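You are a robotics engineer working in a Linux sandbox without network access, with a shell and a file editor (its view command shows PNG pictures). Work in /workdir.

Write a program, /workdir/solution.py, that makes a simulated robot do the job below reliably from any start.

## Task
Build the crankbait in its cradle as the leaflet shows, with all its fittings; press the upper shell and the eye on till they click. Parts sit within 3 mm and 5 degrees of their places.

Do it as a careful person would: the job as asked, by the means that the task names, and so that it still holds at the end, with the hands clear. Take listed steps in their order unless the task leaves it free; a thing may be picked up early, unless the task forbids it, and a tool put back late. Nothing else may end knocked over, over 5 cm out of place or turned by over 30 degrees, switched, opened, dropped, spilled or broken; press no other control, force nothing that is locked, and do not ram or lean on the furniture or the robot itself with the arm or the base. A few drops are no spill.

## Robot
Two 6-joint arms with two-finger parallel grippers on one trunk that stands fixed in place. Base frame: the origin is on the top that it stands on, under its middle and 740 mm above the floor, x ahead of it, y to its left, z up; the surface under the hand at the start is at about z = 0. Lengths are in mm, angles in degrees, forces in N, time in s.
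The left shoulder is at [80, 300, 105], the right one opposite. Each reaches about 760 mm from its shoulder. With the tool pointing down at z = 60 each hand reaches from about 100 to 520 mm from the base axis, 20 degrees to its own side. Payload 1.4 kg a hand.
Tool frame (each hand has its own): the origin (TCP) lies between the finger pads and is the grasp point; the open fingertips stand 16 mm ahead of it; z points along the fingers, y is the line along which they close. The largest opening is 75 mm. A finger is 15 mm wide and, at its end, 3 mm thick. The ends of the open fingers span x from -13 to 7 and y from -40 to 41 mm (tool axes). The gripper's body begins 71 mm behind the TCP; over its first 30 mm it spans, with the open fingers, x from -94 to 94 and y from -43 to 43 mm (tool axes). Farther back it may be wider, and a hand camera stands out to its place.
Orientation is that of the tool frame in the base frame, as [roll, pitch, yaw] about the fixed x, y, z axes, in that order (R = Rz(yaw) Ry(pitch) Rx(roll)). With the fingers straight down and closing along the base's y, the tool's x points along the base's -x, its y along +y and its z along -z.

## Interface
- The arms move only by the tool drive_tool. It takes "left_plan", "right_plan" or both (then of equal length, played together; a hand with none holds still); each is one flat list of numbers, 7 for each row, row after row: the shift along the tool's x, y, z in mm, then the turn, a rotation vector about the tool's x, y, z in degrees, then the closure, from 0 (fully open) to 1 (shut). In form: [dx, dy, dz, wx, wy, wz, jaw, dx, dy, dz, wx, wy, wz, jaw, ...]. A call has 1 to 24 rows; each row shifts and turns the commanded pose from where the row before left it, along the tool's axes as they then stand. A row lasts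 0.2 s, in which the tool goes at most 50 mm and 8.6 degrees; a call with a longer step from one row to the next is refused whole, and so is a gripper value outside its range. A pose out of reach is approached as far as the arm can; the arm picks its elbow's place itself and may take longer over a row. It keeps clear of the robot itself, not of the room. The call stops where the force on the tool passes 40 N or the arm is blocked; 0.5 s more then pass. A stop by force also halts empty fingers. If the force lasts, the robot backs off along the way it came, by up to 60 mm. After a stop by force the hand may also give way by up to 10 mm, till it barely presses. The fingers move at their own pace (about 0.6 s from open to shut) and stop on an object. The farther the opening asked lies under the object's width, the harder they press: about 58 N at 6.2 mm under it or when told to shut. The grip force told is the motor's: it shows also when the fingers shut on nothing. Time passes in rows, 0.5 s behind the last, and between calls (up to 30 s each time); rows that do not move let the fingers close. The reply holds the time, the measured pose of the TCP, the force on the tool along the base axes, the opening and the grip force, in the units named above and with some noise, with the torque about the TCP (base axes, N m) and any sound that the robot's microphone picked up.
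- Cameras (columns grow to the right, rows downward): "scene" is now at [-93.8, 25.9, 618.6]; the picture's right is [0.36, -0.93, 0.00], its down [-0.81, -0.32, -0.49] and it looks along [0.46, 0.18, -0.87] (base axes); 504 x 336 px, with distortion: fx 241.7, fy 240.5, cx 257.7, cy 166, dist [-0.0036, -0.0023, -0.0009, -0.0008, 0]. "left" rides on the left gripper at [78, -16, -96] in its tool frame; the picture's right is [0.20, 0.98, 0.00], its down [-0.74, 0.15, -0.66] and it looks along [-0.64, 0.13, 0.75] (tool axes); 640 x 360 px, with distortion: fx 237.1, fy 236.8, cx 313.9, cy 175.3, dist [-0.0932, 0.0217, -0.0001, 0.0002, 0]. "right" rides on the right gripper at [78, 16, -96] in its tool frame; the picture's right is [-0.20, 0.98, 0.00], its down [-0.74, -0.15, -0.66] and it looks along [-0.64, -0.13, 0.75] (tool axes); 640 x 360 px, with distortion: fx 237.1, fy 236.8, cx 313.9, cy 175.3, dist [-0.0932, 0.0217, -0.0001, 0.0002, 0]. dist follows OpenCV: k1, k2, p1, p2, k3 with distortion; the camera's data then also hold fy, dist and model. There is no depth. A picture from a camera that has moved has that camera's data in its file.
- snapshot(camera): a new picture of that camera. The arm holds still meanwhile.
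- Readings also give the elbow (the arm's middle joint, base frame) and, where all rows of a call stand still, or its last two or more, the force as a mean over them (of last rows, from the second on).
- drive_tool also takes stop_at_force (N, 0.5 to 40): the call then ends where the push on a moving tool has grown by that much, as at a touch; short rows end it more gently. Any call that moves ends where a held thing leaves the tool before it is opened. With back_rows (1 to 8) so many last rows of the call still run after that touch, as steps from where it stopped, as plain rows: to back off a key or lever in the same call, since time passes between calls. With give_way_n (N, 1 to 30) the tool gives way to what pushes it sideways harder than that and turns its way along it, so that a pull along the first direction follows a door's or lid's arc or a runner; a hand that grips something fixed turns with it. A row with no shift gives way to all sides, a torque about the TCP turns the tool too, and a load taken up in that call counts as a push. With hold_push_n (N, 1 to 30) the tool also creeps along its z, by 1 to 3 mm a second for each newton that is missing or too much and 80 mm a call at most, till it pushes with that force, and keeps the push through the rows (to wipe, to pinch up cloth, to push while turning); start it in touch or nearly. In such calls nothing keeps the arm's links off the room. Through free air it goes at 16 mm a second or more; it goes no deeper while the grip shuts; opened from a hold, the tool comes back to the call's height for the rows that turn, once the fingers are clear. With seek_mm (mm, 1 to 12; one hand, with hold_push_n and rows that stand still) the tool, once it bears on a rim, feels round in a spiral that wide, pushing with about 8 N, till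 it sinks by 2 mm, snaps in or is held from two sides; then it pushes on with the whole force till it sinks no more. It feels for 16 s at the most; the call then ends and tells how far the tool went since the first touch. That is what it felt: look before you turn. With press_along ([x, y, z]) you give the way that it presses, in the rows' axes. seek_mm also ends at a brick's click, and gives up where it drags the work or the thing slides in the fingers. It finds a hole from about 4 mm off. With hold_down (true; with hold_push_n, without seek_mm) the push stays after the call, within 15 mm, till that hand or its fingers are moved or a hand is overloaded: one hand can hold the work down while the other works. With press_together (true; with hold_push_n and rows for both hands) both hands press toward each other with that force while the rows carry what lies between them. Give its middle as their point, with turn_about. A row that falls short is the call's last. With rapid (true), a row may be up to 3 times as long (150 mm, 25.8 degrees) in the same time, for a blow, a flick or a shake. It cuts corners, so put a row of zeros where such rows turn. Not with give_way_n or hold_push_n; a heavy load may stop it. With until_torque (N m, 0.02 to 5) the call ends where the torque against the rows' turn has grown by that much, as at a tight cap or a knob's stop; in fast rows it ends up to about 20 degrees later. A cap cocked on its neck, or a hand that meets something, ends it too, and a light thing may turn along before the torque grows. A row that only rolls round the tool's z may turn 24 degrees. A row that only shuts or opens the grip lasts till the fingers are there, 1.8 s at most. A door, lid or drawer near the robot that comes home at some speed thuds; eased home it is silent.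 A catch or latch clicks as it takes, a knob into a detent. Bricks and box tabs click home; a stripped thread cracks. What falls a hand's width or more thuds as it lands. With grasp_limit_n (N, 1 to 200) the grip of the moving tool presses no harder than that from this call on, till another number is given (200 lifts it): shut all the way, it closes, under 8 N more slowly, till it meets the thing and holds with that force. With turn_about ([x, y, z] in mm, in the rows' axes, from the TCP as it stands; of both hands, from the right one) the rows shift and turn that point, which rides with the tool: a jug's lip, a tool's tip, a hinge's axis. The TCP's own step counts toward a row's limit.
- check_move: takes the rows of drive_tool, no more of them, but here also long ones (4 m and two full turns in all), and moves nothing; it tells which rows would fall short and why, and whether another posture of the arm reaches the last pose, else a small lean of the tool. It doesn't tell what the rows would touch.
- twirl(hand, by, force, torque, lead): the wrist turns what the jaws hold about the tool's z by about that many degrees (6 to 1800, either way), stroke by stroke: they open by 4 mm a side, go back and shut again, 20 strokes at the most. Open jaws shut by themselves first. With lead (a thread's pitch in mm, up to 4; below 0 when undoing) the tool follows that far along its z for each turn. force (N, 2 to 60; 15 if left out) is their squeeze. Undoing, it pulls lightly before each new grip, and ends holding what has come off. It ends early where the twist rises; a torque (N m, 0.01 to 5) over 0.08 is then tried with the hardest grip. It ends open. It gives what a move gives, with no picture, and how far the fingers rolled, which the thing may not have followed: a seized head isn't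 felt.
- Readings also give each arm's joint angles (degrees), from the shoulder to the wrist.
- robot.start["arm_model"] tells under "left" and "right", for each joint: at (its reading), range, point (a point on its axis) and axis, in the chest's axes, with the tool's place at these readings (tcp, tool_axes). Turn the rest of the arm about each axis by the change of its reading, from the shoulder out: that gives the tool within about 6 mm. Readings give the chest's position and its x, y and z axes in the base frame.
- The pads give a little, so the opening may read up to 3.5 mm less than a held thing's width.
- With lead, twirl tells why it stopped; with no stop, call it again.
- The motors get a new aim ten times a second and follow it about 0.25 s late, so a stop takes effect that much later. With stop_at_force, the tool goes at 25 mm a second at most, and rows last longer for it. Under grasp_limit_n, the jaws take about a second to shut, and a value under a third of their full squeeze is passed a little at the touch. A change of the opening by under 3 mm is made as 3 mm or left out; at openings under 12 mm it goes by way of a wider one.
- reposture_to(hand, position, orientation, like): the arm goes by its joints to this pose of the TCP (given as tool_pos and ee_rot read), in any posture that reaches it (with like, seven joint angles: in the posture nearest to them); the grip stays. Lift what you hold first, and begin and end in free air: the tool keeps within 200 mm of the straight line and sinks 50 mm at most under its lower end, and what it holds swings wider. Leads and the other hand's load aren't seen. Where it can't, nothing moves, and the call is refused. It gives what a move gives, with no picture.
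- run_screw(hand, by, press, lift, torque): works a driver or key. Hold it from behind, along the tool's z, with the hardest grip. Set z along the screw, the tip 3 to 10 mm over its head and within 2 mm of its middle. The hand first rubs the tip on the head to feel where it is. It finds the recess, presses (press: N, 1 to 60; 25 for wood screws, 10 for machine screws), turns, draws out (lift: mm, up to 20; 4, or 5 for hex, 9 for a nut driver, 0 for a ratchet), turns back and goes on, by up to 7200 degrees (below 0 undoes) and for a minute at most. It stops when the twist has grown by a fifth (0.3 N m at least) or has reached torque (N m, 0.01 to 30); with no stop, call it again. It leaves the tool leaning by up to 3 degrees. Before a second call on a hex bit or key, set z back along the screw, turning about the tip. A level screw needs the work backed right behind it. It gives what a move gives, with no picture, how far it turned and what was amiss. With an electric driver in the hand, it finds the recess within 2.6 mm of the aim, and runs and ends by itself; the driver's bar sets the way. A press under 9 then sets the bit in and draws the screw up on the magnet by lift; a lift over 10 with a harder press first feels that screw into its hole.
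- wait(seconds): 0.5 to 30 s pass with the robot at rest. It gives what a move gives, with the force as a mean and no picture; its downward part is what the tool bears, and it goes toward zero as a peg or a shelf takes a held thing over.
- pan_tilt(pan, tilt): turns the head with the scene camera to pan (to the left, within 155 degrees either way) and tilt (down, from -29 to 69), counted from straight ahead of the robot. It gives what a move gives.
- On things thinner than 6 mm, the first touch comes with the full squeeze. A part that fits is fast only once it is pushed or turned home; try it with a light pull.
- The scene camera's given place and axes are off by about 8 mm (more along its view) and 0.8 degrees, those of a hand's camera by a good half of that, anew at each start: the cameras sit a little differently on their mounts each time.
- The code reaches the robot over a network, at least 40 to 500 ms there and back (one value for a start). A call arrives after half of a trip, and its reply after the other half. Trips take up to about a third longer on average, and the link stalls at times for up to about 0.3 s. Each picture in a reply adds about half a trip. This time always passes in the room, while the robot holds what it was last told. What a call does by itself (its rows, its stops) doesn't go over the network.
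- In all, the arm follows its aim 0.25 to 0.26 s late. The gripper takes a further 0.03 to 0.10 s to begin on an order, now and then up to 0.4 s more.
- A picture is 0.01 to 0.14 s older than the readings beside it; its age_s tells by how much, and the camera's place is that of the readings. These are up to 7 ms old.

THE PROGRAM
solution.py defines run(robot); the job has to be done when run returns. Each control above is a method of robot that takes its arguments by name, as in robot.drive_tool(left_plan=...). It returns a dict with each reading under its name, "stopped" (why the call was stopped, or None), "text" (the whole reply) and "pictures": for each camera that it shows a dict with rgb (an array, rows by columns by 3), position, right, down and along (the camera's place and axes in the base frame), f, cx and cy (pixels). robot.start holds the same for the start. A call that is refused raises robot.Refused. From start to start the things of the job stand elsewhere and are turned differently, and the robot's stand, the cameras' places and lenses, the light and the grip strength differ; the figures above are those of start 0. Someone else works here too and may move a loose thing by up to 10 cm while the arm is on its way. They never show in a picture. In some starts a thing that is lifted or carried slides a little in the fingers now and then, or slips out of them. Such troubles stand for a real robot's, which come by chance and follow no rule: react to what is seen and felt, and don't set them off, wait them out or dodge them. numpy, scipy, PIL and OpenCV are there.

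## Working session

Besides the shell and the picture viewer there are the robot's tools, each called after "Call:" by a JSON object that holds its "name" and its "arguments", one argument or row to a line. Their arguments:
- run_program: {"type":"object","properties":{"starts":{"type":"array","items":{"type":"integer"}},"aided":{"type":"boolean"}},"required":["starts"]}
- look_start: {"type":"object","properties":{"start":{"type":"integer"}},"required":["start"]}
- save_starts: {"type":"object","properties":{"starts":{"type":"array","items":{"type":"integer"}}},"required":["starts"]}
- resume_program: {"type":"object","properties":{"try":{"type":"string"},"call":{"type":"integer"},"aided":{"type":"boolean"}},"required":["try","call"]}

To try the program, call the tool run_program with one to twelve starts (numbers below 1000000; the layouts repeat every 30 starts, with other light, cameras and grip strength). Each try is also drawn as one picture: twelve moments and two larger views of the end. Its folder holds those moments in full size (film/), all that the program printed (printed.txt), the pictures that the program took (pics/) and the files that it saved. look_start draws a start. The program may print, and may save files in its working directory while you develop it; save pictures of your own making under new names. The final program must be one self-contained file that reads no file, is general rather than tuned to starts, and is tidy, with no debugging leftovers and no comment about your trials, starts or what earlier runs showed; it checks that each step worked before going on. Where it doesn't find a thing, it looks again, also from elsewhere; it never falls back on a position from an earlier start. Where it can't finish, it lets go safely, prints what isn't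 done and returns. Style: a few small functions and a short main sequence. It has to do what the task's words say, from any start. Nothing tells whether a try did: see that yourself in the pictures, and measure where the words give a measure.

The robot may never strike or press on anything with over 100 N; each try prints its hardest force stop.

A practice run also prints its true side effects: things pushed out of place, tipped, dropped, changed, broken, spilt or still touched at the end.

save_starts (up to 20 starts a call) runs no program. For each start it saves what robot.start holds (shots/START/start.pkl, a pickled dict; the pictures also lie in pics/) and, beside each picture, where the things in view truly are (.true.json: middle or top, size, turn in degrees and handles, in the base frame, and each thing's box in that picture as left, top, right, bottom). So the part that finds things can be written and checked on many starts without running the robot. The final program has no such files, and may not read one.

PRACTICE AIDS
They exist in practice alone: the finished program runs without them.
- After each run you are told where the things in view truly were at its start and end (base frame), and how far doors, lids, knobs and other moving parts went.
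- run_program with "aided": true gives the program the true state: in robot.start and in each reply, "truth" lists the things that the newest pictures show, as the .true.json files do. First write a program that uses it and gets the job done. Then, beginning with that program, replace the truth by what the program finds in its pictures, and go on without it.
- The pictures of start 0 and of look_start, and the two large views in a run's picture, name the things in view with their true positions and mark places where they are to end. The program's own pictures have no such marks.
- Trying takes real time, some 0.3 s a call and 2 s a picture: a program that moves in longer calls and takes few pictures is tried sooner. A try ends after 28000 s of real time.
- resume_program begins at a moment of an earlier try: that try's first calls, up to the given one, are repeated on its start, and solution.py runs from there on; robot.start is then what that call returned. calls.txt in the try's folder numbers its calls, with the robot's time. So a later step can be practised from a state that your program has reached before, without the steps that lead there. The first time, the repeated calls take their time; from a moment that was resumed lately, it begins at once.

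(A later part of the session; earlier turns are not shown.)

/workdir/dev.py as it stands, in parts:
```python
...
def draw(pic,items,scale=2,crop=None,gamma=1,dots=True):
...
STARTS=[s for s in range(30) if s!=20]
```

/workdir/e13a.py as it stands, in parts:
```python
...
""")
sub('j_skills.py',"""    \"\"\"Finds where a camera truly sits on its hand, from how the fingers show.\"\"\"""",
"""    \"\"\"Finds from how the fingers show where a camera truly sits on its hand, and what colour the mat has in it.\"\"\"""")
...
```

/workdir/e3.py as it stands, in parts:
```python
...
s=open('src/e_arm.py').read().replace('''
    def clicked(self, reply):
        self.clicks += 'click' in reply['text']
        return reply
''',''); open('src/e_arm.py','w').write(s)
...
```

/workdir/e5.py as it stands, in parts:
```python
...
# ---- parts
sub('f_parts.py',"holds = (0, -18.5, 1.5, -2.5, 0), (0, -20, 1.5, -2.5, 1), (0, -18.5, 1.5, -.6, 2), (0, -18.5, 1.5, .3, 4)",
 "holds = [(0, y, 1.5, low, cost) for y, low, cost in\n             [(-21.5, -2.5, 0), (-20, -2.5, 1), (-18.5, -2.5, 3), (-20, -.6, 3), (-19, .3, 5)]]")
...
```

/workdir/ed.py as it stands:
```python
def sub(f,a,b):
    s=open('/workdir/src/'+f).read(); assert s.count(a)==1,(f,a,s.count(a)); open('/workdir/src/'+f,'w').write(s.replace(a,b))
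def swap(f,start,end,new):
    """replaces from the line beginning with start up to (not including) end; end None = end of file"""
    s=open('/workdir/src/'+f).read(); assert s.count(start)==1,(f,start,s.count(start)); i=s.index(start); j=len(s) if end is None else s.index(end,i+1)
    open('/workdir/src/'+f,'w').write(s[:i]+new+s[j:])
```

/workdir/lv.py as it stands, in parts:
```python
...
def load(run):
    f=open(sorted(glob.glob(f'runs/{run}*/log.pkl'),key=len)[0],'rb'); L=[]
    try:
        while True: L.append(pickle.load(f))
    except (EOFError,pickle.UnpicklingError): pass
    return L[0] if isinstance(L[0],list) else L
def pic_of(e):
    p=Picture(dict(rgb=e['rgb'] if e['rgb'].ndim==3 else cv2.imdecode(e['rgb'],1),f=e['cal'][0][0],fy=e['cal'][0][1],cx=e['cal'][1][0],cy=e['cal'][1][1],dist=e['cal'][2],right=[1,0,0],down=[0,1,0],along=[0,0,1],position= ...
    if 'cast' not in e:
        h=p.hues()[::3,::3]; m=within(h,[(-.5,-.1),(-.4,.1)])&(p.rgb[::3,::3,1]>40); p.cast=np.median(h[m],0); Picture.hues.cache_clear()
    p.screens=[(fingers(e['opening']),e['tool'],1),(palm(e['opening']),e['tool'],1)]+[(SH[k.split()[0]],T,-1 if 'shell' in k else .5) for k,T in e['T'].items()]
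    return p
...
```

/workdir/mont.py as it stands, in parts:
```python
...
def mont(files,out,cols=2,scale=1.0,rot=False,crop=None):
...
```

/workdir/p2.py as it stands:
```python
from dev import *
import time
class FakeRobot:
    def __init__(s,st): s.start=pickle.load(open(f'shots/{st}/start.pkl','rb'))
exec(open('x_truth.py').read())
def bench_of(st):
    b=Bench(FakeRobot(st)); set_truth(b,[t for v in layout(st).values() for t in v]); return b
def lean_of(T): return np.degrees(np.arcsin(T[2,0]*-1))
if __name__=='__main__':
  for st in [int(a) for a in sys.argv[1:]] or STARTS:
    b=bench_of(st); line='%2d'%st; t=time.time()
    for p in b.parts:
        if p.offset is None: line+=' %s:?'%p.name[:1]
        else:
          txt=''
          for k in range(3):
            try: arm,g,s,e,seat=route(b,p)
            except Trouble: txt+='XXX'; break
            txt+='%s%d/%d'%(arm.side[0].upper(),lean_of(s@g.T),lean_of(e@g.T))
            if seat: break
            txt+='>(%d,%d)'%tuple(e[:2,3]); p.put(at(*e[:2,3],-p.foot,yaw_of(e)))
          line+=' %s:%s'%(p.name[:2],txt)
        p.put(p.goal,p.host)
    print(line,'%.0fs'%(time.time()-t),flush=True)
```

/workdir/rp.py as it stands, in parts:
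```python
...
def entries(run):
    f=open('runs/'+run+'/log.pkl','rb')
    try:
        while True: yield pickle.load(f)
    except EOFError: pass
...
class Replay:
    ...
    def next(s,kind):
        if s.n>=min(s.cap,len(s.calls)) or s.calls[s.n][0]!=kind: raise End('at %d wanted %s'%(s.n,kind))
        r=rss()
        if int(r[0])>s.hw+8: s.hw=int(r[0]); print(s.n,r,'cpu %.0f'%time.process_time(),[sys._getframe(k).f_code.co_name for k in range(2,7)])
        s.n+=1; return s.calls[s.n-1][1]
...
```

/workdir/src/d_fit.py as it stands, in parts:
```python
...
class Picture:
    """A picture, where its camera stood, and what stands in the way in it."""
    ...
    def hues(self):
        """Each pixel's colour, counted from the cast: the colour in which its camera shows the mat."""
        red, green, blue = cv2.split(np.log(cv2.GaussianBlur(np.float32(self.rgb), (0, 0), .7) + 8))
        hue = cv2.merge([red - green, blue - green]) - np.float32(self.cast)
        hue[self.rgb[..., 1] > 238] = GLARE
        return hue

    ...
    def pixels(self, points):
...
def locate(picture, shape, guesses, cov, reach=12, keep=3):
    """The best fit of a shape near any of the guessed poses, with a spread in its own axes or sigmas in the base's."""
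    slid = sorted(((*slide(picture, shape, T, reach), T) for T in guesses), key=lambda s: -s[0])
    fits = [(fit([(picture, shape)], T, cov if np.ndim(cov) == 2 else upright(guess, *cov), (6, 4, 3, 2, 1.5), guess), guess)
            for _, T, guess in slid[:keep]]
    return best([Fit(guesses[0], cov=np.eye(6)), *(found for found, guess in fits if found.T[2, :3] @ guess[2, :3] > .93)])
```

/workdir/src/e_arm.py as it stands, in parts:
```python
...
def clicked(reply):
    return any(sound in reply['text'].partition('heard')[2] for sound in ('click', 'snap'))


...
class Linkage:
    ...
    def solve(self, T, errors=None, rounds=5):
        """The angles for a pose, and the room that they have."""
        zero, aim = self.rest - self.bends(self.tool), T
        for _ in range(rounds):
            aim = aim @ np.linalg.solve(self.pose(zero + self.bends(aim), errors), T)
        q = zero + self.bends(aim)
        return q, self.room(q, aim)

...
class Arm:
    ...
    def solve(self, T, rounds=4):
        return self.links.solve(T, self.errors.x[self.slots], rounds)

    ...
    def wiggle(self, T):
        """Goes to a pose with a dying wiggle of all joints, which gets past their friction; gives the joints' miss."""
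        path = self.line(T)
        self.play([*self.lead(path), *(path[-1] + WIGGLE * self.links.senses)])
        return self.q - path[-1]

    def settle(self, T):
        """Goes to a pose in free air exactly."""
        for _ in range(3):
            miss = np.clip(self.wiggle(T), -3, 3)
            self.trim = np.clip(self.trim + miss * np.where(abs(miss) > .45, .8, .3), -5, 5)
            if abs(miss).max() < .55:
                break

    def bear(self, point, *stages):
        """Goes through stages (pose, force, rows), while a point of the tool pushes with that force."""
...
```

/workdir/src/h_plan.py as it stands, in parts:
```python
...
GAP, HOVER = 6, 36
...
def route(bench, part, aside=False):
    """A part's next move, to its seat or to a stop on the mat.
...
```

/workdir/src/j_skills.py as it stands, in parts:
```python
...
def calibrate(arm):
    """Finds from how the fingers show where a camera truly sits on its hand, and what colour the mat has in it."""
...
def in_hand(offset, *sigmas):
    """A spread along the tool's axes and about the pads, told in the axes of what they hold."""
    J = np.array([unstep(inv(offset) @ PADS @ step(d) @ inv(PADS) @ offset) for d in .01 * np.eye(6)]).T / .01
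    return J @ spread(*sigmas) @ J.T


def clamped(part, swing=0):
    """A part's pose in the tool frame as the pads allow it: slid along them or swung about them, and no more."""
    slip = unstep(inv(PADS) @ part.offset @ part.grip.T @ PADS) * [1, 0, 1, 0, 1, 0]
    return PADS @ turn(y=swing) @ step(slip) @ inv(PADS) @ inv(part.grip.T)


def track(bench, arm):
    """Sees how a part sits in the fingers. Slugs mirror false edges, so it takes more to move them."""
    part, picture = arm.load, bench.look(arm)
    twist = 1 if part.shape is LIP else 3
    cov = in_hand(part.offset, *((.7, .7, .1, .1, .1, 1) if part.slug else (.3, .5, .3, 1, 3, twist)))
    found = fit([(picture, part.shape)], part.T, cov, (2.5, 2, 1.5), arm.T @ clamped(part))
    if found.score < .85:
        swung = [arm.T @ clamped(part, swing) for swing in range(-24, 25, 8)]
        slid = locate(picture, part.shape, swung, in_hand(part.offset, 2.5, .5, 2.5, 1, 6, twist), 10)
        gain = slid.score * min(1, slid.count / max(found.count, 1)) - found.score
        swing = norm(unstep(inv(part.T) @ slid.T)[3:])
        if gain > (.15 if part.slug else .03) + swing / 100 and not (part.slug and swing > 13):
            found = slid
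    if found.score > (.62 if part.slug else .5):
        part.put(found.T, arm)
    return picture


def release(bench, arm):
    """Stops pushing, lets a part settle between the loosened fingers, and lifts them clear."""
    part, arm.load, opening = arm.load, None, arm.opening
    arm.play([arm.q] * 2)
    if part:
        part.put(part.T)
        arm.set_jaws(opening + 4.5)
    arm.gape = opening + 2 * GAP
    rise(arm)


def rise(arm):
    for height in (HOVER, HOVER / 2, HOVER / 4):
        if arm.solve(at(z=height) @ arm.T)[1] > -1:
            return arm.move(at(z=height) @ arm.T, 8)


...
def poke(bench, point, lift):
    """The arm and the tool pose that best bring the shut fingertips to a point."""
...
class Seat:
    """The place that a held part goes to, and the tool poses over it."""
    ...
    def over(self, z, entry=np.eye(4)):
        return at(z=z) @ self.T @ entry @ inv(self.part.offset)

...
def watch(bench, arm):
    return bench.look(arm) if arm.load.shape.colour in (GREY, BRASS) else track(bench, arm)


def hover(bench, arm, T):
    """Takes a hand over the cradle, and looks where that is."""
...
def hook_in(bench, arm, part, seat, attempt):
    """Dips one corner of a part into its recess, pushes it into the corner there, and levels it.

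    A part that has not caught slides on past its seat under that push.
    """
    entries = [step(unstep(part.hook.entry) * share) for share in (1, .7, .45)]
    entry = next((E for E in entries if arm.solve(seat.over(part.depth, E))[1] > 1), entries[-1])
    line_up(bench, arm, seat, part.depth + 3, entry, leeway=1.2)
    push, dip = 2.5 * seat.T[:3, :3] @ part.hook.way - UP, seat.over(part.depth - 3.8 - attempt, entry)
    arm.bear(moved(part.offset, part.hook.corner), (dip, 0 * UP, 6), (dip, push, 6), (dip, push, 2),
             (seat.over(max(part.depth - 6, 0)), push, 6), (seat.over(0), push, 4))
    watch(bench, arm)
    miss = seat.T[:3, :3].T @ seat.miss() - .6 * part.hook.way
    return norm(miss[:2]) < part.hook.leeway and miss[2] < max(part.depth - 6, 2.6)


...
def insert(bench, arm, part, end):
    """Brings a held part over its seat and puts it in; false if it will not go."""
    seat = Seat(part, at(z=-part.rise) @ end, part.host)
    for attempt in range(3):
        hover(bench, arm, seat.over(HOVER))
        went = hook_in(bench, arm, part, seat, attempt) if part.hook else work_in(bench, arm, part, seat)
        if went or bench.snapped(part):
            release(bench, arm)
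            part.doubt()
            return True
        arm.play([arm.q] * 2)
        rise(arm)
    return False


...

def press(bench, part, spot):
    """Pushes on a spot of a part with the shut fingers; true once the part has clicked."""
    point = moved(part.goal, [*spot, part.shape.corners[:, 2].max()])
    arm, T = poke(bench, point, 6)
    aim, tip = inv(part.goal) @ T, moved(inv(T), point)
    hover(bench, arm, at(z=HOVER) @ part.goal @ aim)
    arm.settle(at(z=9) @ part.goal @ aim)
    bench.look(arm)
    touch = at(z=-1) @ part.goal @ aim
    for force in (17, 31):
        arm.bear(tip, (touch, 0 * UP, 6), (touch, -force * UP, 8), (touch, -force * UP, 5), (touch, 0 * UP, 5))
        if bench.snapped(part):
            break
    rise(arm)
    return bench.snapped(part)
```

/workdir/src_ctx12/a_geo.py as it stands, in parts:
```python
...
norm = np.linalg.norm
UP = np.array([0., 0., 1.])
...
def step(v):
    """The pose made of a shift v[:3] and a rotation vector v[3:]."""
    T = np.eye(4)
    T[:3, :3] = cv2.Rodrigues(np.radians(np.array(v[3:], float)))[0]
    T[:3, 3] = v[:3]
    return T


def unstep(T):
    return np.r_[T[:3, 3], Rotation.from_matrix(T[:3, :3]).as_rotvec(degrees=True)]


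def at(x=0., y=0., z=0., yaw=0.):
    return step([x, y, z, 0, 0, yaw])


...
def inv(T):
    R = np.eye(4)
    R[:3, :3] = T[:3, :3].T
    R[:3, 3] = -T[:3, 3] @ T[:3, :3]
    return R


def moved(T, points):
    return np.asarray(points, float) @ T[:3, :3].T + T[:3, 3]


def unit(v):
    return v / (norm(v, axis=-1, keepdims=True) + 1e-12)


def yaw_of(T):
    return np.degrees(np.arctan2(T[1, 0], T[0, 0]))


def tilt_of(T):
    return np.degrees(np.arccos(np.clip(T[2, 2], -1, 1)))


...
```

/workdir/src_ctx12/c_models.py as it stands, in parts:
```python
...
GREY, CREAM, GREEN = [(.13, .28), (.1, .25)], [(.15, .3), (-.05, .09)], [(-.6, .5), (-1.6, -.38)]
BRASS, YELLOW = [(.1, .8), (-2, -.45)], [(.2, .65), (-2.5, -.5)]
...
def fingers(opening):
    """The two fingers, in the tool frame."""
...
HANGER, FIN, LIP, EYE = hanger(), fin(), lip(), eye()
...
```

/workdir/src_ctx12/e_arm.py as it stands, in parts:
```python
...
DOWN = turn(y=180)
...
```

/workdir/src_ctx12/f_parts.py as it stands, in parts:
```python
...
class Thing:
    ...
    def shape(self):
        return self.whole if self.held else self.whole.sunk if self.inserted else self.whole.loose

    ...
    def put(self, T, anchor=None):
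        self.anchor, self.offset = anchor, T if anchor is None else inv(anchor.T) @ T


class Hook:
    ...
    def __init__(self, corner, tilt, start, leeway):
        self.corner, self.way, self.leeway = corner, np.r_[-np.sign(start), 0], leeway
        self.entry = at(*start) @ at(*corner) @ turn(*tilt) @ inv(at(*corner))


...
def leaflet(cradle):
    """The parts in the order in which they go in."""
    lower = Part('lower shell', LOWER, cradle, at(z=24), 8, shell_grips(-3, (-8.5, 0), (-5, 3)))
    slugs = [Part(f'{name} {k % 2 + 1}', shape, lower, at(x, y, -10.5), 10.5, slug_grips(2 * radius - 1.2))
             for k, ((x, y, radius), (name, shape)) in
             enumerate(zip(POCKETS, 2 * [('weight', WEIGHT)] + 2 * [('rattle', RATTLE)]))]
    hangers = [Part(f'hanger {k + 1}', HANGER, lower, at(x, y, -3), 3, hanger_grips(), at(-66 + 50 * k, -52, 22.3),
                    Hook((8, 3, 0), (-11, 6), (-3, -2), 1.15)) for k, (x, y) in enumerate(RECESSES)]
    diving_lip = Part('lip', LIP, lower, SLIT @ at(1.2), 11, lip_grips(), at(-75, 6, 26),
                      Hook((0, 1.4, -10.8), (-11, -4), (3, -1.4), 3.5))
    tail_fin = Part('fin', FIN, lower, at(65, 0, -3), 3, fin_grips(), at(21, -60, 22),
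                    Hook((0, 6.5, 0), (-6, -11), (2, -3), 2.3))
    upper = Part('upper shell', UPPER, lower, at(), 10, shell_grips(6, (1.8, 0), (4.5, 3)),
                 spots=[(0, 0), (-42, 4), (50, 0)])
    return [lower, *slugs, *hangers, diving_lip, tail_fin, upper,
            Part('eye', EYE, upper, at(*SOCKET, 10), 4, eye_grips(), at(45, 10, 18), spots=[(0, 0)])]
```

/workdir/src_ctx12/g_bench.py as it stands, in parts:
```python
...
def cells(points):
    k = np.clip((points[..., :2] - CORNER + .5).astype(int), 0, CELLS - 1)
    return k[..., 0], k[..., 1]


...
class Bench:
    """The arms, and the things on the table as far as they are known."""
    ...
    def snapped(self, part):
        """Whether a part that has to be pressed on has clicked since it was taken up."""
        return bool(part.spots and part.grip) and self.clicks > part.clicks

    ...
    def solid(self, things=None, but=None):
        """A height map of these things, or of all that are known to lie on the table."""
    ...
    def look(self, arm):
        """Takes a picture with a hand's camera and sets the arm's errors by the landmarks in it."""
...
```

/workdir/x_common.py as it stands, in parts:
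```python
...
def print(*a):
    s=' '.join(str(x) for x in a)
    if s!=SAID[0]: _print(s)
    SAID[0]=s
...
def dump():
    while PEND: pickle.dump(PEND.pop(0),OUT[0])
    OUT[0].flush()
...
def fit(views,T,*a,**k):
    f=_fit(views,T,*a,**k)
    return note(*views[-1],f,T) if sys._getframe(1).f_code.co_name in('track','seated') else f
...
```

```bash
cd /workdir && python lv.py 024_start35 486 495 c | cut -c1-200; python lv.py 024_start35 550 558 c | cut -c1-200; python lv.py 024_start51 729 738 c | cut -c1-200; python lv.py 024_start59 600 612 c | cut -c1-200; python lv.py 024_start51 646 662 cv | cut -c1-200
```

```text
     #486 drive_tool right 1 t 1170.4 [314.0, 133.1, 95.4] F [-1.2, -2.4, -1.3] open 0.0 0.0 
     #487 drive_tool right 19 t 1175.2 [302.9, 123.3, 90.8] F [2.1, 1.8, 0.1] open 0.0 0.0 
#488 eye hover<press<g r tip [304.4 120.8  74.4] o0.0 F0.1 cu 
     #489 drive_tool right 13 t 1179.8 [304.1, 118.0, 68.1] F [-3.1, -2.4, -0.8] open 0.0 0.1 
#490 eye press<g<<genexpr> r tip [305.3 115.2  52. ] o0.0 F-0.8 cu 
     #491 drive_tool right 24 t 1186.4 [302.4, 119.2, 64.6] F [-2.7, -2.5, -1.5] open 0.0 0.0 
     #492 drive_tool right 24 t 1192.1 [303.5, 121.7, 64.6] F [-1.8, -0.9, -1.5] open 0.0 0.0 
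     #493 drive_tool right 7 t 1194.2 [304.4, 121.9, 100.6] F [-1.7, -1.1, -0.5] open 0.0 0.1 
  >> press False (0, 0)
     #494 drive_tool right 2 t 1196.3 [320.2, 89.8, 83.5] F [-0.5, 0.2, 1.5] open 0.0 0.1 
#495 eye view<examine<find r tip [323.2  84.   66.6] o0.0 F1.5 cbu fit [306.4 109.9  32.7] y87.0 t3.3 s0.91 n72 true [305, 112, 41] y-44 t0
     #550 drive_tool left 1 t 1334.8 [308.5, 127.1, 84.6] F [0.6, 0.3, -0.6] open 0.0 0.1 
     #551 drive_tool left 11 t 1337.9 [305.3, 118.9, 95.2] F [-2.7, 1.8, -0.9] open 0.0 0.1 
#552 eye hover<press<g l tip [306.2 115.1  78.2] o0.0 F-0.9 cbu 
     #553 drive_tool left 14 t 1343.6 [300.7, 116.2, 67.3] F [-1.3, 1.1, 0.4] open 0.0 0.0 
#554 eye press<g<<genexpr> l tip [300.  111.9  50. ] o0.0 F0.4 cb 
     #555 drive_tool left 24 t 1351.8 [299.3, 115.5, 63.5] F [1.3, -0.2, 0.8] open 0.0 0.2 
     #556 drive_tool left 24 t 1357.4 [299.4, 115.7, 62.3] F [0.0, 0.5, 0.6] open 0.0 0.1 
     #557 drive_tool left 7 t 1359.6 [300.2, 115.5, 99.1] F [0.7, 0.3, -0.6] open 0.0 0.1 
  >> press True (0, 0)
     #558 drive_tool left 16 t 1363.9 [305.9, 389.2, 540.0] F [0.2, 1.9, 3.2] open 0.0 0.1 
     #729 drive_tool left 1 t 1623.4 [235.1, 169.8, 82.9] F [0.0, 0.1, -0.2] open 0.0 20.0 
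     #730 drive_tool left 21 t 1628.4 [238.2, 178.0, 95.5] F [-1.5, -0.3, -1.4] open 0.0 19.9 
#731 eye hover<press<g l tip [242.8 165.   79. ] o0.0 F-1.4 cbu 
     #732 drive_tool left 14 t 1632.8 [236.0, 180.4, 69.0] F [-0.3, -0.6, -0.2] open 0.0 19.4 
#733 eye press<g<<genexpr> l tip [240.4 168.4  52.2] o0.0 F-0.2 cb 
     #734 drive_tool left 24 t 1638.8 [235.0, 179.7, 63.2] F [0.2, 1.4, 1.0] open 0.0 19.9 
     #735 drive_tool left 24 t 1644.4 [235.2, 179.8, 63.3] F [2.1, -0.4, -0.1] open 0.0 20.2 
     #736 drive_tool left 7 t 1646.5 [236.0, 180.1, 100.7] F [1.8, -0.2, 0.9] open 0.0 19.9 
  >> press False (0, 0)
     #737 drive_tool left 20 t 1651.6 [227.3, 169.5, 80.5] F [1.5, -0.8, 0.9] open 0.0 19.7 
#738 eye view<examine<find l tip [225.8 154.3  66.7] o0.0 F0.9 cbu fit [248.4 165.   33.7] y-4.8 t3.0 s0.97 n79 true [243, 172, 41] y-48 t0
     #600 drive_tool left 16 t 1438.1 [376.7, 120.8, 92.8] F [1.7, -0.7, 1.5] open 0.0 37.7 
#601 eye view<seated<g l tip [375.4 122.9  77.5] o0.0 F1.5 cbu 
     #602 drive_tool left 15 t 1443.8 [346.6, 104.1, 82.5] F [2.4, -1.7, 0.3] open 0.0 36.8 
#603 eye view<seated<g l tip [344.3 107.4  67.8] o0.0 F0.3 cbu fit [348.9 125.7  37.4] y123.0 t4.9 s0.74 n192 true [352, 126, 41] y165 t0
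  >> seated True
     #604 drive_tool left 1 t 1447.3 [346.4, 104.1, 82.4] F [1.9, -1.6, 0.2] open 0.0 37.4 
     #605 drive_tool left 17 t 1452.0 [344.7, 123.0, 96.1] F [-3.8, 1.5, -1.6] open 0.0 37.4 
#606 eye hover<press<g l tip [341.9 123.9  80.4] o0.0 F-1.6 cb 
     #607 drive_tool left 14 t 1458.4 [344.9, 125.2, 66.2] F [-0.8, 0.7, -0.3] open 0.0 37.6 
     #608 drive_tool left 12 t 1461.5 [346.2, 125.3, 67.6] F [-3.0, 1.3, -0.7] open 0.0 37.4 
#609 eye press<g<<genexpr> l tip [343.4 126.9  51.4] o0.0 F-0.7 cb 
     #610 drive_tool left 24 t 1470.2 [346.4, 123.9, 61.6] F [1.1, -0.3, -0.2] open 0.0 38.2 
     #611 drive_tool left 7 t 1472.3 [347.3, 124.4, 97.0] F [-0.4, 0.5, -0.3] open 0.0 37.1 
  >> press True (0, 0)
     #612 drive_tool left 16 t 1476.4 [300.7, 390.6, 543.7] F [1.5, -1.2, 0.9] open 0.0 37.3 
#646 eye pick<advance<advance l tip [ 268.3 -121.6   20.5] o10.6 F1.0 b 
     #647 drive_tool left 7 t 1452.0 [279.0, -106.1, 68.9] F [1.3, -1.3, 0.6] open 10.6 43.7 
#648 eye track<pick<advance l tip [ 269.3 -123.4   56. ] o10.6 F0.6 cb fit [ 269.8 -123.1   54.9] y52.0 t3.2 s0.80 n57 true [273, -116, 58] y-111 t0
     #649 drive_tool left 8 t 1456.4 [243.7, 173.0, 89.2] F [3.7, -2.1, 0.4] open 10.6 43.9 
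#650 eye track<hover<insert l tip [246.7 160.2  72.5] o10.6 F0.4 cbu fit [250.2 160.7  73.1] y13.6 t16.1 s0.44 n62 true [242, 166, 75] y-150 t2
     #651 drive_tool left 14 t 1462.9 [243.8, 178.1, 62.1] F [-0.6, -0.5, -0.5] open 10.6 43.5 
#652 eye track<watch<line_up l tip [247.7 165.7  45.2] o10.6 F-0.5 cbu fit [249.4 165.9  43.7] y13.2 t5.4 s0.53 n57 true [243, 172, 47] y-150 t2
     #653 drive_tool left 12 t 1468.0 [243.8, 178.1, 62.2] F [-1.4, 0.5, -0.7] open 10.6 43.4 
#654 eye track<watch<line_up l tip [248.  166.4  45.1] o10.6 F-0.7 cbu fit [250.  166.7  43.5] y13.4 t4.8 s0.70 n57 true [243, 172, 47] y-150 t0
     #655 drive_tool left 12 t 1472.4 [241.7, 176.6, 63.3] F [-0.9, -0.1, -0.4] open 10.6 43.9 
#656 eye track<watch<line_up l tip [244.1 165.1  44.7] o10.6 F-0.4 cbu fit [246.5 165.5  43. ] y14.1 t5.0 s0.61 n61 true [240, 171, 47] y-149 t5
     #657 drive_tool left 12 t 1477.5 [242.9, 177.4, 63.1] F [0.0, 1.1, -0.9] open 10.6 43.4 
#658 eye track<watch<line_up l tip [245.  165.9  44.3] o10.6 F-0.9 cbu fit [247.4 166.4  42.6] y14.2 t4.0 s0.60 n61 true [241, 172, 46] y-149 t7
     #659 drive_tool left 5 t 1481.3 [244.2, 176.1, 60.1] F [-0.5, -0.1, 0.6] open 10.6 43.5 
     #660 drive_tool left 12 t 1484.4 [243.2, 175.3, 59.8] F [0.9, -0.7, 2.4] open 10.6 43.8 
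#661 eye track<watch<work_in l tip [244.6 163.9  40.9] o10.6 F2.4 cbu fit [244.7 163.6  40.8] y13.7 t10.2 s0.81 n57 true [240, 170, 43] y-149 t8
  >> work_in False [-3.7 -1.9  6.8] q [ 20.  15. 109.  74.  80.  34.]
     #662 drive_tool left 2 t 1487.5 [243.2, 175.3, 60.0] F [0.1, -0.4, 0.5] open 10.6 44.0 
```

View /workdir/v/a.png

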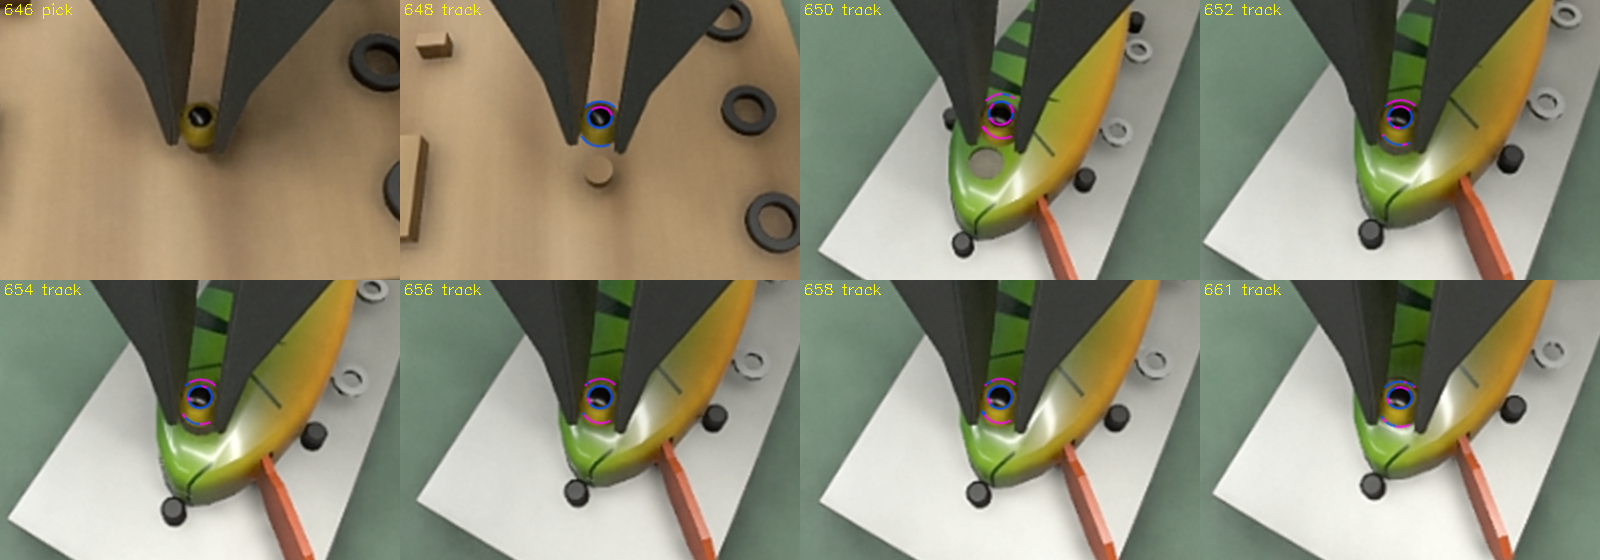

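```bash
cd /workdir && cat > s1.py <<'EOF'
from lv import *
ims=[]
for run,ns in (('024_start35',(490,554)),('024_start51',(733,)),('024_start59',(609,))):
    L=load(run)
    for e in L:
        if e['kind']=='look' and e['n'] in ns:
            T=e['tool']; c=moved(T,[(7,0,16),(-4.5,0,16)]); low=c[c[:,2].argmin()]; E=e['T']['eye']; 
            print(run,e['n'],'lowest corner - eye',(low-E[:3,3]).round(1),'other',(c[c[:,2].argmax()]-E[:3,3]).round(1),'lean',tilt_of(T@DOWN).round(),'q',e['q'].round())
            p=pic_of(e); im=draw(p,[(EYE,at(z=3)@E)],3,(p.pixels(moved(T,[0,0,22])),130,100),.8); ims.append(im)
mont(ims,'v/a.png',4)
for run in ('024_start35','024_start51','024_start59'):
    for e in load(run):
        if e['kind']=='drive_tool' and e['where'].startswith('bear<press'): print(run,e['n'],[l for l in e['r']['text'].split('\n') if not l.startswith(('left_','right_','chest','head','clock'))])
EOF
python s1.py | cut -c1-300
```

```text
024_start35 490 lowest corner - eye [ 1.  -0.3 16.6] other [-4.5  9.4 19.6] lean 15.0 q [ 51.  40.  68.  66.  78. 108.]
024_start35 554 lowest corner - eye [-1.5  0.1 15.5] other [-12.9   0.2  16.6] lean 5.0 q [32. 22. 93. 72. 87. 31.]
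024_start51 733 lowest corner - eye [-0.7  1.2 17.7] other [-12.2   1.2  18.7] lean 5.0 q [ 27.   5. 115.  69.  88.  28.]
024_start59 609 lowest corner - eye [ 0.1  0.6 16.9] other [-11.3   0.6  17.9] lean 5.0 q [26. 27. 85. 72. 86. 25.]
024_start35 454 ["left joints allow a turn about the tool's z of: [150.0, -100.0]"]
024_start35 455 ["left joints allow a turn about the tool's z of: [150.0, -100.0]", 'heard: snap']
024_start35 491 ["right joints allow a turn about the tool's z of: [0.0, -230.0]"]
024_start35 492 ["right joints allow a turn about the tool's z of: [0.0, -230.0]"]
024_start35 555 ["left joints allow a turn about the tool's z of: [150.0, -90.0]"]
024_start35 556 ["left joints allow a turn about the tool's z of: [150.0, -90.0]", 'heard: snap']
024_start51 635 ["left joints allow a turn about the tool's z of: [150.0, -90.0]"]
024_start51 636 ["left joints allow a turn about the tool's z of: [150.0, -90.0]", 'heard: snap']
024_start51 734 ["left joints allow a turn about the tool's z of: [160.0, -90.0]"]
024_start51 735 ["left joints allow a turn about the tool's z of: [160.0, -90.0]"]
024_start59 565 ["left joints allow a turn about the tool's z of: [140.0, -100.0]"]
024_start59 566 ["left joints allow a turn about the tool's z of: [140.0, -100.0]", 'heard: snap']
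024_start59 610 ["left joints allow a turn about the tool's z of: [150.0, -90.0]", 'heard: snap']
```

View /workdir/v/a.png

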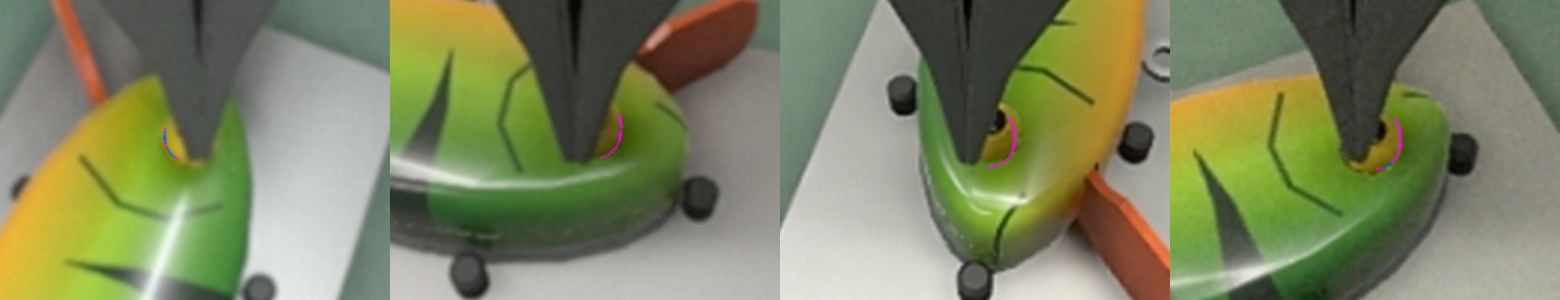

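```bash
cd /workdir && cat > e13b.py <<'EOF'
from ed import *
swap('j_skills.py','def track(bench, arm):','def release(','''def track(bench, arm):
    """Sees how a part sits in the fingers. Round parts show little of that, so it takes more to move them."""
    part, picture = arm.load, bench.look(arm)
    twist = 1 if part.shape is LIP else 3
    cov = in_hand(part.offset, *((.7, .7, .1, .1, .1, 1) if part.round else (.3, .5, .3, 1, 3, twist)))
    found = fit([(picture, part.shape)], part.T, cov, (2.5, 2, 1.5), arm.T @ clamped(part))
    if found.score < .85:
        swung = [arm.T @ clamped(part, swing) for swing in range(-24, 25, 8)]
        slid = locate(picture, part.shape, swung, in_hand(part.offset, 2.5, .5, 2.5, 1, 6, twist), 10)
        gain = slid.score * min(1, slid.count / max(found.count, 1)) - found.score
        swing = norm(unstep(inv(part.T) @ slid.T)[3:])
        if gain > (.15 if part.round else .03) + swing / 100 and not (part.round and swing > 13):
            found = slid
    if found.score > (.62 if part.round else .5):
        part.put(found.T, arm)
    return picture


''')
sub('j_skills.py',"if arm.load.shape.colour in (GREY, BRASS) else track","if arm.load.round or arm.load.shape is HANGER else track")
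sub('j_skills.py',"""    arm.bear(moved(part.offset, part.hook.corner), (dip, 0 * UP, 6), (dip, push, 6), (dip, push, 2),
""","""    home = at(*seat.T[:3, :3] @ part.hook.slide * share) @ dip
    arm.bear(moved(part.offset, part.hook.corner), (dip, 0 * UP, 6), (home, push, 6), (home, push, 2),
""")
sub('j_skills.py',"""    entries = [step(unstep(part.hook.entry) * share) for share in (1, .7, .45)]
    entry = next((E for E in entries if arm.solve(seat.over(part.depth, E))[1] > 1), entries[-1])
""","""    for share in (1, .7, .45):
        entry = step(unstep(part.hook.entry) * share)
        if arm.solve(seat.over(part.depth, entry))[1] > 1:
            break
""")
sub('f_parts.py',"""        self.corner, self.way, self.leeway = corner, np.r_[-np.sign(start), 0], leeway
""","""        self.corner, self.slide, self.leeway = corner, -np.r_[start, 0], leeway
""")
sub('j_skills.py',"""    push, dip = 2.5 * seat.T[:3, :3] @ part.hook.way - UP, seat.over(part.depth - 3.8 - attempt, entry)
""","""    way, dip = np.sign(part.hook.slide), seat.over(part.depth - 3.8 - attempt, entry)
    push = 2.3 * seat.T[:3, :3] @ way - UP
""")
sub('j_skills.py',"- .6 * part.hook.way","- .6 * way")
sub('j_skills.py',"""    \"\"\"Brings a held part over its seat and puts it in; false if it will not go.\"\"\"
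    seat = Seat(part, at(z=-part.rise) @ end, part.host)
    for attempt in range(3):
        hover(""","""    \"\"\"Brings a held part over its seat and puts it in; false if it will not go.

    A slug may have swung in the fingers unseen, so it is also tried a little to either side.
    \"\"\"
    across = unit(np.cross((end @ inv(part.offset))[:3, 1], UP))
    for attempt, aside in enumerate((0, 0, 2, -2) if part.slug else (0, 0, 0)):
        seat = Seat(part, at(*aside * across - part.rise * UP) @ part.host.T @ place, part.host)
        hover(""")
sub('j_skills.py',"""    across = unit(np.cross((end @ inv(part.offset))[:3, 1], UP))
""","""    place, across = inv(part.host.T) @ end, unit(np.cross((end @ inv(part.offset))[:3, 1], UP))
""")
swap('j_skills.py','def press(',None,'''def press(bench, part, spot):
    """Pushes on a spot of a part with the shut fingers; true once the part has clicked."""
    point = moved(part.goal, [*spot, part.shape.corners[:, 2].max()])
    arm, T = poke(bench, point, 6)
    aim, tip = inv(part.goal) @ T, moved(inv(T), point)
    hover(bench, arm, at(z=HOVER) @ part.goal @ aim)
    arm.settle(at(z=9) @ part.goal @ aim)
    bench.look(arm)
    touch = at(z=part.rise - 1) @ part.goal @ aim
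    arm.wiggle(touch)
    for force in (18, 28, 34):
        arm.bear(tip, (touch, -force * UP, 9), (touch, -force * UP, 6))
        if bench.snapped(part):
            break
    arm.bear(tip, (touch, 0 * UP, 4))
    arm.snags.append(arm.q)
    rise(arm)
    return bench.snapped(part)
''')
sub('f_parts.py',"at(45, 10, 18), spots=[(0, 0)])]","at(45, 10, 18), spots=3 * [(0, 0)])]")
EOF
python e13b.py; cat x_truth.py; cat r3.py | head -30
```

```text
NAMES={'lower shell':'lower lure shell','upper shell':'upper lure shell','weight':'ballast weight','rattle':'rattle capsule','hanger':'hook hanger','lip':'diving lip','fin':'tail fin','eye':'lure eye'}
def set_truth(b,things):
    by={}; b.clutter=np.zeros(CELLS,np.float32); b.boards=np.zeros(CELLS//2,bool)
    for t in things:
        if not any(norm(np.subtract(t['centre'],u['centre']))<3 for u in by.get(t['name'],[])): by.setdefault(t['name'],[]).append(t)
    c=by['lure cradle'][0]; b.mark(b.cradle,at(*c['centre'][:2],0,c['yaw'])@at(-12))
    c=by['lure fittings board'][0]; b.mark(b.board,at(*c['centre'][:2],0,c['yaw']))
    for p in b.parts:
        if p.on_board is not None: p.put(b.board.T@p.on_board,b.board); continue
        L=by.get(NAMES.get(p.name) or NAMES[p.name[:-2]],[])
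        if not L: continue
        t=L.pop(0); c=t['centre']
        if p.slug: p.put(at(*c,t['yaw']+90)@turn(y=90 if t['tilt']>45 else 0)@at(z=-10))
        else: p.put(at(*c,t['yaw'])@at(z=4.5 if p.shape is LOWER else -7))
    g=np.stack(np.mgrid[:CELLS[0],:CELLS[1]],-1)+CORNER
    for t in by.get('leaflet',[]):
        l=moved(inv(at(*t['centre'][:2],0,t['yaw'])),np.dstack([g,0*g[...,0]]))
        b.clutter=np.maximum(b.clutter,np.clip(3*np.minimum(210-abs(l[...,0]),l[...,1]+96),0,300)).astype(np.float32)
    for t in by.get('lure shell board',[]):
        l=moved(inv(at(*t['centre'][:2],0,t['yaw'])),np.dstack([g,0*g[...,0]]))
        b.clutter=np.maximum(b.clutter,18*((abs(l[...,0])<93)&(abs(l[...,1])<103))).astype(np.float32)
    for t in by.get('blue t-shirt',[]):
        b.clutter=np.maximum(b.clutter,np.clip(3*(115-norm(g-t['centre'][:2],axis=-1)),0,110)).astype(np.float32)
    for y in(300,-300): b.clutter=np.maximum(b.clutter,np.clip(3*(85-norm(g-(40,y),axis=-1)),0,150)).astype(np.float32)
    b.clutter=np.float32([.75*b.clutter-22,b.clutter])
import json,glob,collections,numpy as np
np.set_printoptions(precision=0,suppress=True,linewidth=200)
for s in range(30):
    T={}
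    for f in glob.glob(f'shots/{s}/pics/*.true.json'):
        d=json.load(open(f)); d=d if isinstance(d,list) else d.get('things',d)
        for t in d:
            T.setdefault(t['name'],{})[tuple(np.round(t.get('centre') or t.get('top')))]=t
    if not T: continue
    def g(k): return ' '.join(str(np.array(p[:2])) for n in T if k in n for p in T[n])
    print(s,'cr',g('cradle'),'fb',g('fittings board'),'sb',g('shell board'),'lo',g('lower'),'up',g('upper'),'lf',g('leaflet'),'w',g('weight'),'r',g('rattle'))
print(T.keys())
```

```bash
cd /workdir && cat > e13c.py <<'EOF'
from ed import *
sub('j_skills.py',"""    touch = at(z=part.rise - 1) @ part.goal @ aim
    arm.wiggle(touch)
    for force in (18, 28, 34):
        arm.bear(tip, (touch, -force * UP, 9), (touch, -force * UP, 6))
""","""    touch = at(z=-1) @ part.goal @ aim
    for force in (18, 28, 34):
        arm.bear(tip, (touch, 0 * UP, 7), (touch, -force * UP, 10), (touch, -force * UP, 6))
""")
sub('j_skills.py',"""    arm.bear(tip, (touch, 0 * UP, 4))
""","")
EOF
python e13c.py; python r3.py | cut -c1-215; cat > s2.py <<'EOF'
# cast test: all starts with pictures + calibrate pictures of runs
from lv import *
import json
for d in sorted(glob.glob('runs/02[234]_start*')):
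    fs=sorted(glob.glob(d+'/pics/*.json'),key=lambda f:int(f.split('/')[-1].split('_')[0]))[3:]
    L=[e for e in load(d[5:])[:40]]
    if L[0]['kind']!='start': continue
    class R:
        start=L[0]['start']; Refused=Exception; calls=[e for e in L[1:] if e['kind']=='drive_tool']
        def drive_tool(s,**k): return s.calls.pop(0)['r']
        def snapshot(s,camera):
            f=fs.pop(0)[:-5]; j=json.load(open(f+'.json')); j['rgb']=cv2.imread(f+'.png')[...,::-1].copy(); return dict(text='',pictures={camera:j})
    b=Bench(R()); t=d[5:]
    for a in b.arms:
        calibrate(a); ms=[]
        for f in [f for f in fs if a.side in f][3:40:3]:
            j=json.load(open(f)); j['rgb']=cv2.imread(f[:-5]+'.png')[...,::-1].copy(); h=Picture(j,cast=a.cast).hues()[::3,::3]; m=norm(h,axis=2)<.1
            if m.mean()>.15: ms.append(np.median(h[m],0))
        t+=' %s later %s'%(a.cast.round(2),np.median(ms,0).round(3) if ms else None)
    print(t,flush=True)
EOF
python s2.py 2>&1 | sed 's/  */ /g' | head -40
```

```text
0 cr [301. 139.] fb [364. -99.] sb [348. 464.] lo [231. 495.] up [409. 503.] lf [595. 114.] w [ 384. -183.] [474.  10.] r [368. -96.] [ 345. -185.]
1 cr [360. -94.] fb [ 356. -290.] sb [278. 243.] lo [162. 161.] up [368. 320.] lf [619. -95.] w [ 360. -420.] [ 404. -393.] r [ 455. -332.] [ 387. -288.]
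2 cr [316. 188.] fb [ 323. -130.] sb [394. 448.] lo [424. 496.] up [520. 481.] lf [605.  64.] w [ 376. -116.] [ 349. -130.] r [417.  14.] [ 468. -188.]
3 cr [354. -40.] fb [ 374. -250.] sb [264. 216.] lo [149. 185.] up [345. 208.] lf [ 614. -121.] w [ 231. -311.] [ 354. -202.] r [ 450. -390.] [ 441. -253.]
4 cr [291. 218.] fb [ 373. -111.] sb [256. 430.] lo [151. 461.] up [310. 503.] lf [606. 225.] w [474. -43.] [ 442. -145.] r [ 379. -190.] [319. -21.]
5 cr [313. 184.] fb [ 372. -114.] sb [288. 451.] lo [185. 517.] up [377. 463.] lf [606. 213.] w [310.  13.] [471.   8.] r [356. -92.] [ 470. -127.]
6 cr [ 317. -150.] fb [ 372. -401.] sb [267. 154.] lo [138. 102.] up [367. 210.] lf [ 598. -223.] w [ 386. -399.] [ 484. -468.] r [ 351. -392.]
7 cr [277. 186.] fb [ 319. -155.] sb [309. 391.] lo [313. 498.] up [328. 336.] lf [578. 119.] w [ 335. -208.] [ 421. -102.] r [385. -82.]
8 cr [325. 256.] fb [346. -83.] sb [280. 463.] lo [163. 494.] up [360. 422.] lf [620. 106.] w [383. -67.] [ 343. -182.] r [466. -41.] [230. -77.]
9 cr [290.  66.] fb [ 307. -206.] sb [377. 345.] lo [236. 297.] up [427. 348.] lf [606.  44.] w [ 475. -212.] [ 470. -274.] r [ 398. -287.] [ 336. -194.]
10 cr [329. 202.] fb [306. -40.] sb [250. 478.] lo [126. 475.] up [347. 449.] lf [576. 220.] w [199. -28.] [191.  15.] r [ 426. -112.] [396. -28.]
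11 cr [336. 149.] fb [ 339. -112.] sb [399. 461.] lo [270. 478.] up [508. 490.] lf [621. 170.] w [333. -12.] [228. -67.] r [378. -71.] [483. -97.]
12 cr [287. 136.] fb [383. -53.] sb [408. 455.] lo [309. 461.] up [516. 482.] lf [621. 186.] w [ 407. -159.] [483.  15.] r [481. -86.]
13 cr [292. 168.] fb [321. -89.] sb [263. 450.] lo [161. 548.] up [381. 461.] lf [614. 199.] w [ 469. -120.] [479. -45.] r [391. -66.] [214. -15.]
14 cr [310. 149.] fb [301. -88.] sb [331. 431.] lo [221. 475.] up [345. 394.] lf [573. 168.] w [182. -24.] [ 340. -155.] r [191.  34.]
15 cr [382. 142.] fb [ 313. -129.] sb [274. 452.] lo [154. 411.] up [348. 495.] lf [625. 147.] w [ 472. -118.] [428. -85.] r [386. -74.] [ 357. -135.]
16 cr [322. 125.] fb [ 356. -140.] sb [345. 420.] lo [218. 463.] up [463. 452.] lf [605.  81.] w [ 400. -201.] [ 365. -155.] r [ 235. -134.] [ 478. -243.]
17 cr [ 359. -131.] fb [ 380. -441.] sb [300. 135.] lo [194.  42.] up [394. 127.] lf [ 617. -136.] w [ 479. -434.] [ 419. -428.] r [ 455. -290.]
18 cr [322. 169.] fb [323. -80.] sb [329. 437.] lo  up [366. 510.] lf [606. 167.] w [354. -76.] [472. -64.] r [470. -30.] [ 277. -181.]
19 cr [401. 131.] fb [ 363. -136.] sb [384. 390.] lo [265. 388.] up [490. 431.] lf [629.  60.] w [ 435. -235.] [ 421. -188.] r [234. -43.] [325. -34.]
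21 cr [315. 169.] fb [280. -76.] sb [304. 455.] lo [187. 409.] up [371. 402.] lf [587. 164.] w [ 352. -189.] [361.  18.] r [279.  -1.] [390. -92.]
22 cr [334. 160.] fb [291. -53.] sb [342. 483.] lo [279. 396.] up [281. 558.] lf [577. 270.] w [427. -41.] [372. -89.] r [ 323. -133.] [182. -63.]
23 cr [332.  78.] fb [ 330. -102.] sb [292. 452.] lo [233. 475.] up [344. 491.] lf [624. 192.] w [ 473. -130.] [481. -46.] r [231. -14.] [ 456. -192.]
24 cr [322. 142.] fb [256. -90.] sb [273. 420.] lo [177. 282.] up [276. 470.] lf [527.  71.] w [143. -61.] [304. -88.] r [295. -27.] [376. -33.]
25 cr [353. 109.] fb [356. -90.] sb [374. 472.] lo [232. 493.] up [469. 519.] lf [604. 122.] w [ 369. -163.] [472. -15.] r [231. -69.] [419.  10.]
26 cr [276. 199.] fb [288. -84.] sb [331. 415.] lo [257. 358.] up [409. 391.] lf [580. 179.] w [272. -45.] [180. -77.] r [ 272. -163.] [345. -84.]
27 cr [307. 112.] fb [337. -89.] sb [346. 421.] lo [231. 353.] up [480. 466.] lf [625. 103.] w [383. -14.] [468. -61.] r [ 322. -193.] [369. -50.]
28 cr [303. 110.] fb [ 297. -134.] sb [391. 423.] lo [294. 426.] up [490. 484.] lf [626. 170.] w [ 427. -181.] [ 265. -104.] r [256. -66.] [485. -84.]
29 cr [317. 188.] fb [357. -98.] sb [383. 443.] lo [324. 482.] up [506. 496.] lf [617. 172.] w [390.   6.] [483. -95.] r [236. -31.] [ 348. -107.]
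dict_keys(['lure cradle', 'lower lure shell', 'ballast weight', 'rattle capsule', 'hook hanger', 'diving lip', 'tail fin', 'upper lure shell', 'lure eye', 'lure shell board', 'lure fittings board', 'leaflet', 'blue 
022_start1 [-0.27 -0.11] later [0. 0.] [-0.21 -0.13] later [0. 0.]
022_start13 [-0.19 -0.19] later [0.01 0. ] [-0.19 -0.2 ] later [-0. 0.]
022_start15 [-0.17 -0.18] later [0. 0.] [-0.19 -0.19] later [0.01 0. ]
022_start21 [-0.18 -0.2 ] later [0.01 0.01] [-0.16 -0.23] later [0. 0.]
022_start60 [-0.2 -0.18] later [0. 0.] [-0.2 -0.17] later [0. 0.01]
022_start63 [-0.24 -0.12] later [ 0. -0.] [-0.23 -0.1 ] later [0.01 0.01]
022_start65 [-0.18 -0.19] later [0. 0.] [-0.16 -0.2 ] later [0.01 0. ]
022_start67 [-0.21 -0.21] later [0.01 0. ] [-0.17 -0.23] later [0.01 0. ]
022_start71 [-0.14 -0.22] later [0. 0.] [-0.24 -0.18] later [0. 0.]
022_start72 [-0.18 -0.15] later [0.01 0.01] [-0.14 -0.2 ] later [0.01 0. ]
022_start84 [-0.18 -0.15] later [-0. -0.] [-0.19 -0.16] later [ 0. -0.]
022_start89 [-0.15 -0.19] later [0. 0.] [-0.21 -0.16] later [-0. -0.]
Traceback (most recent call last):
 File "/workdir/s2.py", line 6, in <module>
 L=[e for e in load(d[5:])[:40]]
 ~~~~^^^^^^^
 File "/workdir/lv.py", line 6, in load
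 f=open(sorted(glob.glob(f'runs/{run}*/log.pkl'),key=len)[0],'rb'); L=[]
 ~~~~~~~~~~~~~~~~~~~~~~~~~~~~~~~~~~~~~~~~~~~~~~~~~^^^
IndexError: list index out of range
```

```bash
cd /workdir && sed -i "s/runs\/02\[234\]_start/runs\/024_start/" s2.py && (python s2.py 2>&1 | sed 's/  */ /g' | head -20 > s2.out &) ; cat > s3.py <<'EOF'
# Monte-Carlo: lower shell displaced
from p2 import *
rng=np.random.default_rng(1); bad=n=0; BAD=[]
for st in STARTS:
    b=bench_of(st); p=b.parts[0]
    if not p.known: continue
    T0=p.T; line='%2d'%st; occ=np.maximum(b.solid(but=p),(b.clutter[1]>20)*30.)
    for k in range(int(sys.argv[1])):
        for _ in range(50):
            a=rng.uniform(0,2*np.pi); d=rng.uniform(60,100)*(k>0); T=at(d*np.cos(a),d*np.sin(a))@T0
            if occ[cells(moved(T,p.shape.corners))].max()<5 or k==0: break
        T[2,3]=T0[2,3] if k==0 else 14+12*(b.clutter[1][cells(T[:3,3])]>5); p.put(T)
        try: arm,g,s,e,seat=route(b,p); line+=' %s%s'%(arm.side[0].upper(),'' if seat else '>')
        except Trouble: line+=' X(%d,%d,%d)'%(*T[:2,3],yaw_of(T)); bad+=1; BAD.append((st,T))
        n+=1
    print(line,flush=True)
print(bad,n); pickle.dump(BAD,open('bad.pkl','wb'))
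EOF
time python s3.py 6; cat s2.out
```

```text
 0 L L L L L L
 1 L L> L> R X(63,170,-152) L
 2 L L L L L L
 3 L L L L L> L>
 4 L> L L> L L> L
 5 L L L L L L
 6 R R R L> R R
 7 L L L L L L
 8 L L L L L L
 9 L L L L L X(159,360,113)
10 L> L> L> L> L> L>
11 L L L L L L
12 L> L> L> L L> L>
13 L> L> L> L> L> L>
14 L L L L L L
15 L L L L L L
16 L L L L L L
17 R R L R L R
19 L L L L L L
21 L L> L L L> L
22 L L L L L L
23 L L L L L L
24 X(177,282,-83) L L L L L
25 L L L L L L
26 L> L L> L> L> L>
27 L L L L L L
28 L L L L L L
29 L> L L L L L>
3 168
024_start30 [-0.2 -0.21] later [ 0. -0.] [-0.31 -0.14] later [0.01 0. ]
024_start31 [-0.18 -0.2 ] later [0.01 0.01] [-0.17 -0.2 ] later [0.01 0.01]
024_start32 [-0.2 -0.16] later [0.01 0.01] [-0.21 -0.17] later [0.01 0. ]
024_start33 [-0.05 -0.26] later [0.01 0.01] [-0.2 -0.14] later [0.01 0. ]
024_start35 [-0.2 -0.18] later [0. 0.] [-0.23 -0.14] later [ 0.01 -0. ]
024_start37 [-0.14 -0.22] later [0. 0.] [-0.16 -0.22] later [0.01 0. ]
024_start41 [-0.17 -0.21] later [0.01 0. ] [-0.22 -0.16] later [0.01 0. ]
024_start42 [-0.16 -0.2 ] later None [-0.17 -0.2 ] later None
024_start43 [-0.09 -0.28] later [0.01 0.01] [-0.15 -0.26] later [ 0. -0.]
024_start51 [-0.21 -0.18] later [0. 0.] [-0.21 -0.18] later [0. 0.]
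024_start54 [-0.17 -0.18] later [0. 0.] [-0.15 -0.21] later [ 0. -0.]
024_start59 [-0.2 -0.23] later [-0. 0.] [-0.2 -0.2] later [0.01 0.01]
real	6m35.629s
user	6m39.424s
sys	0m8.866s
```

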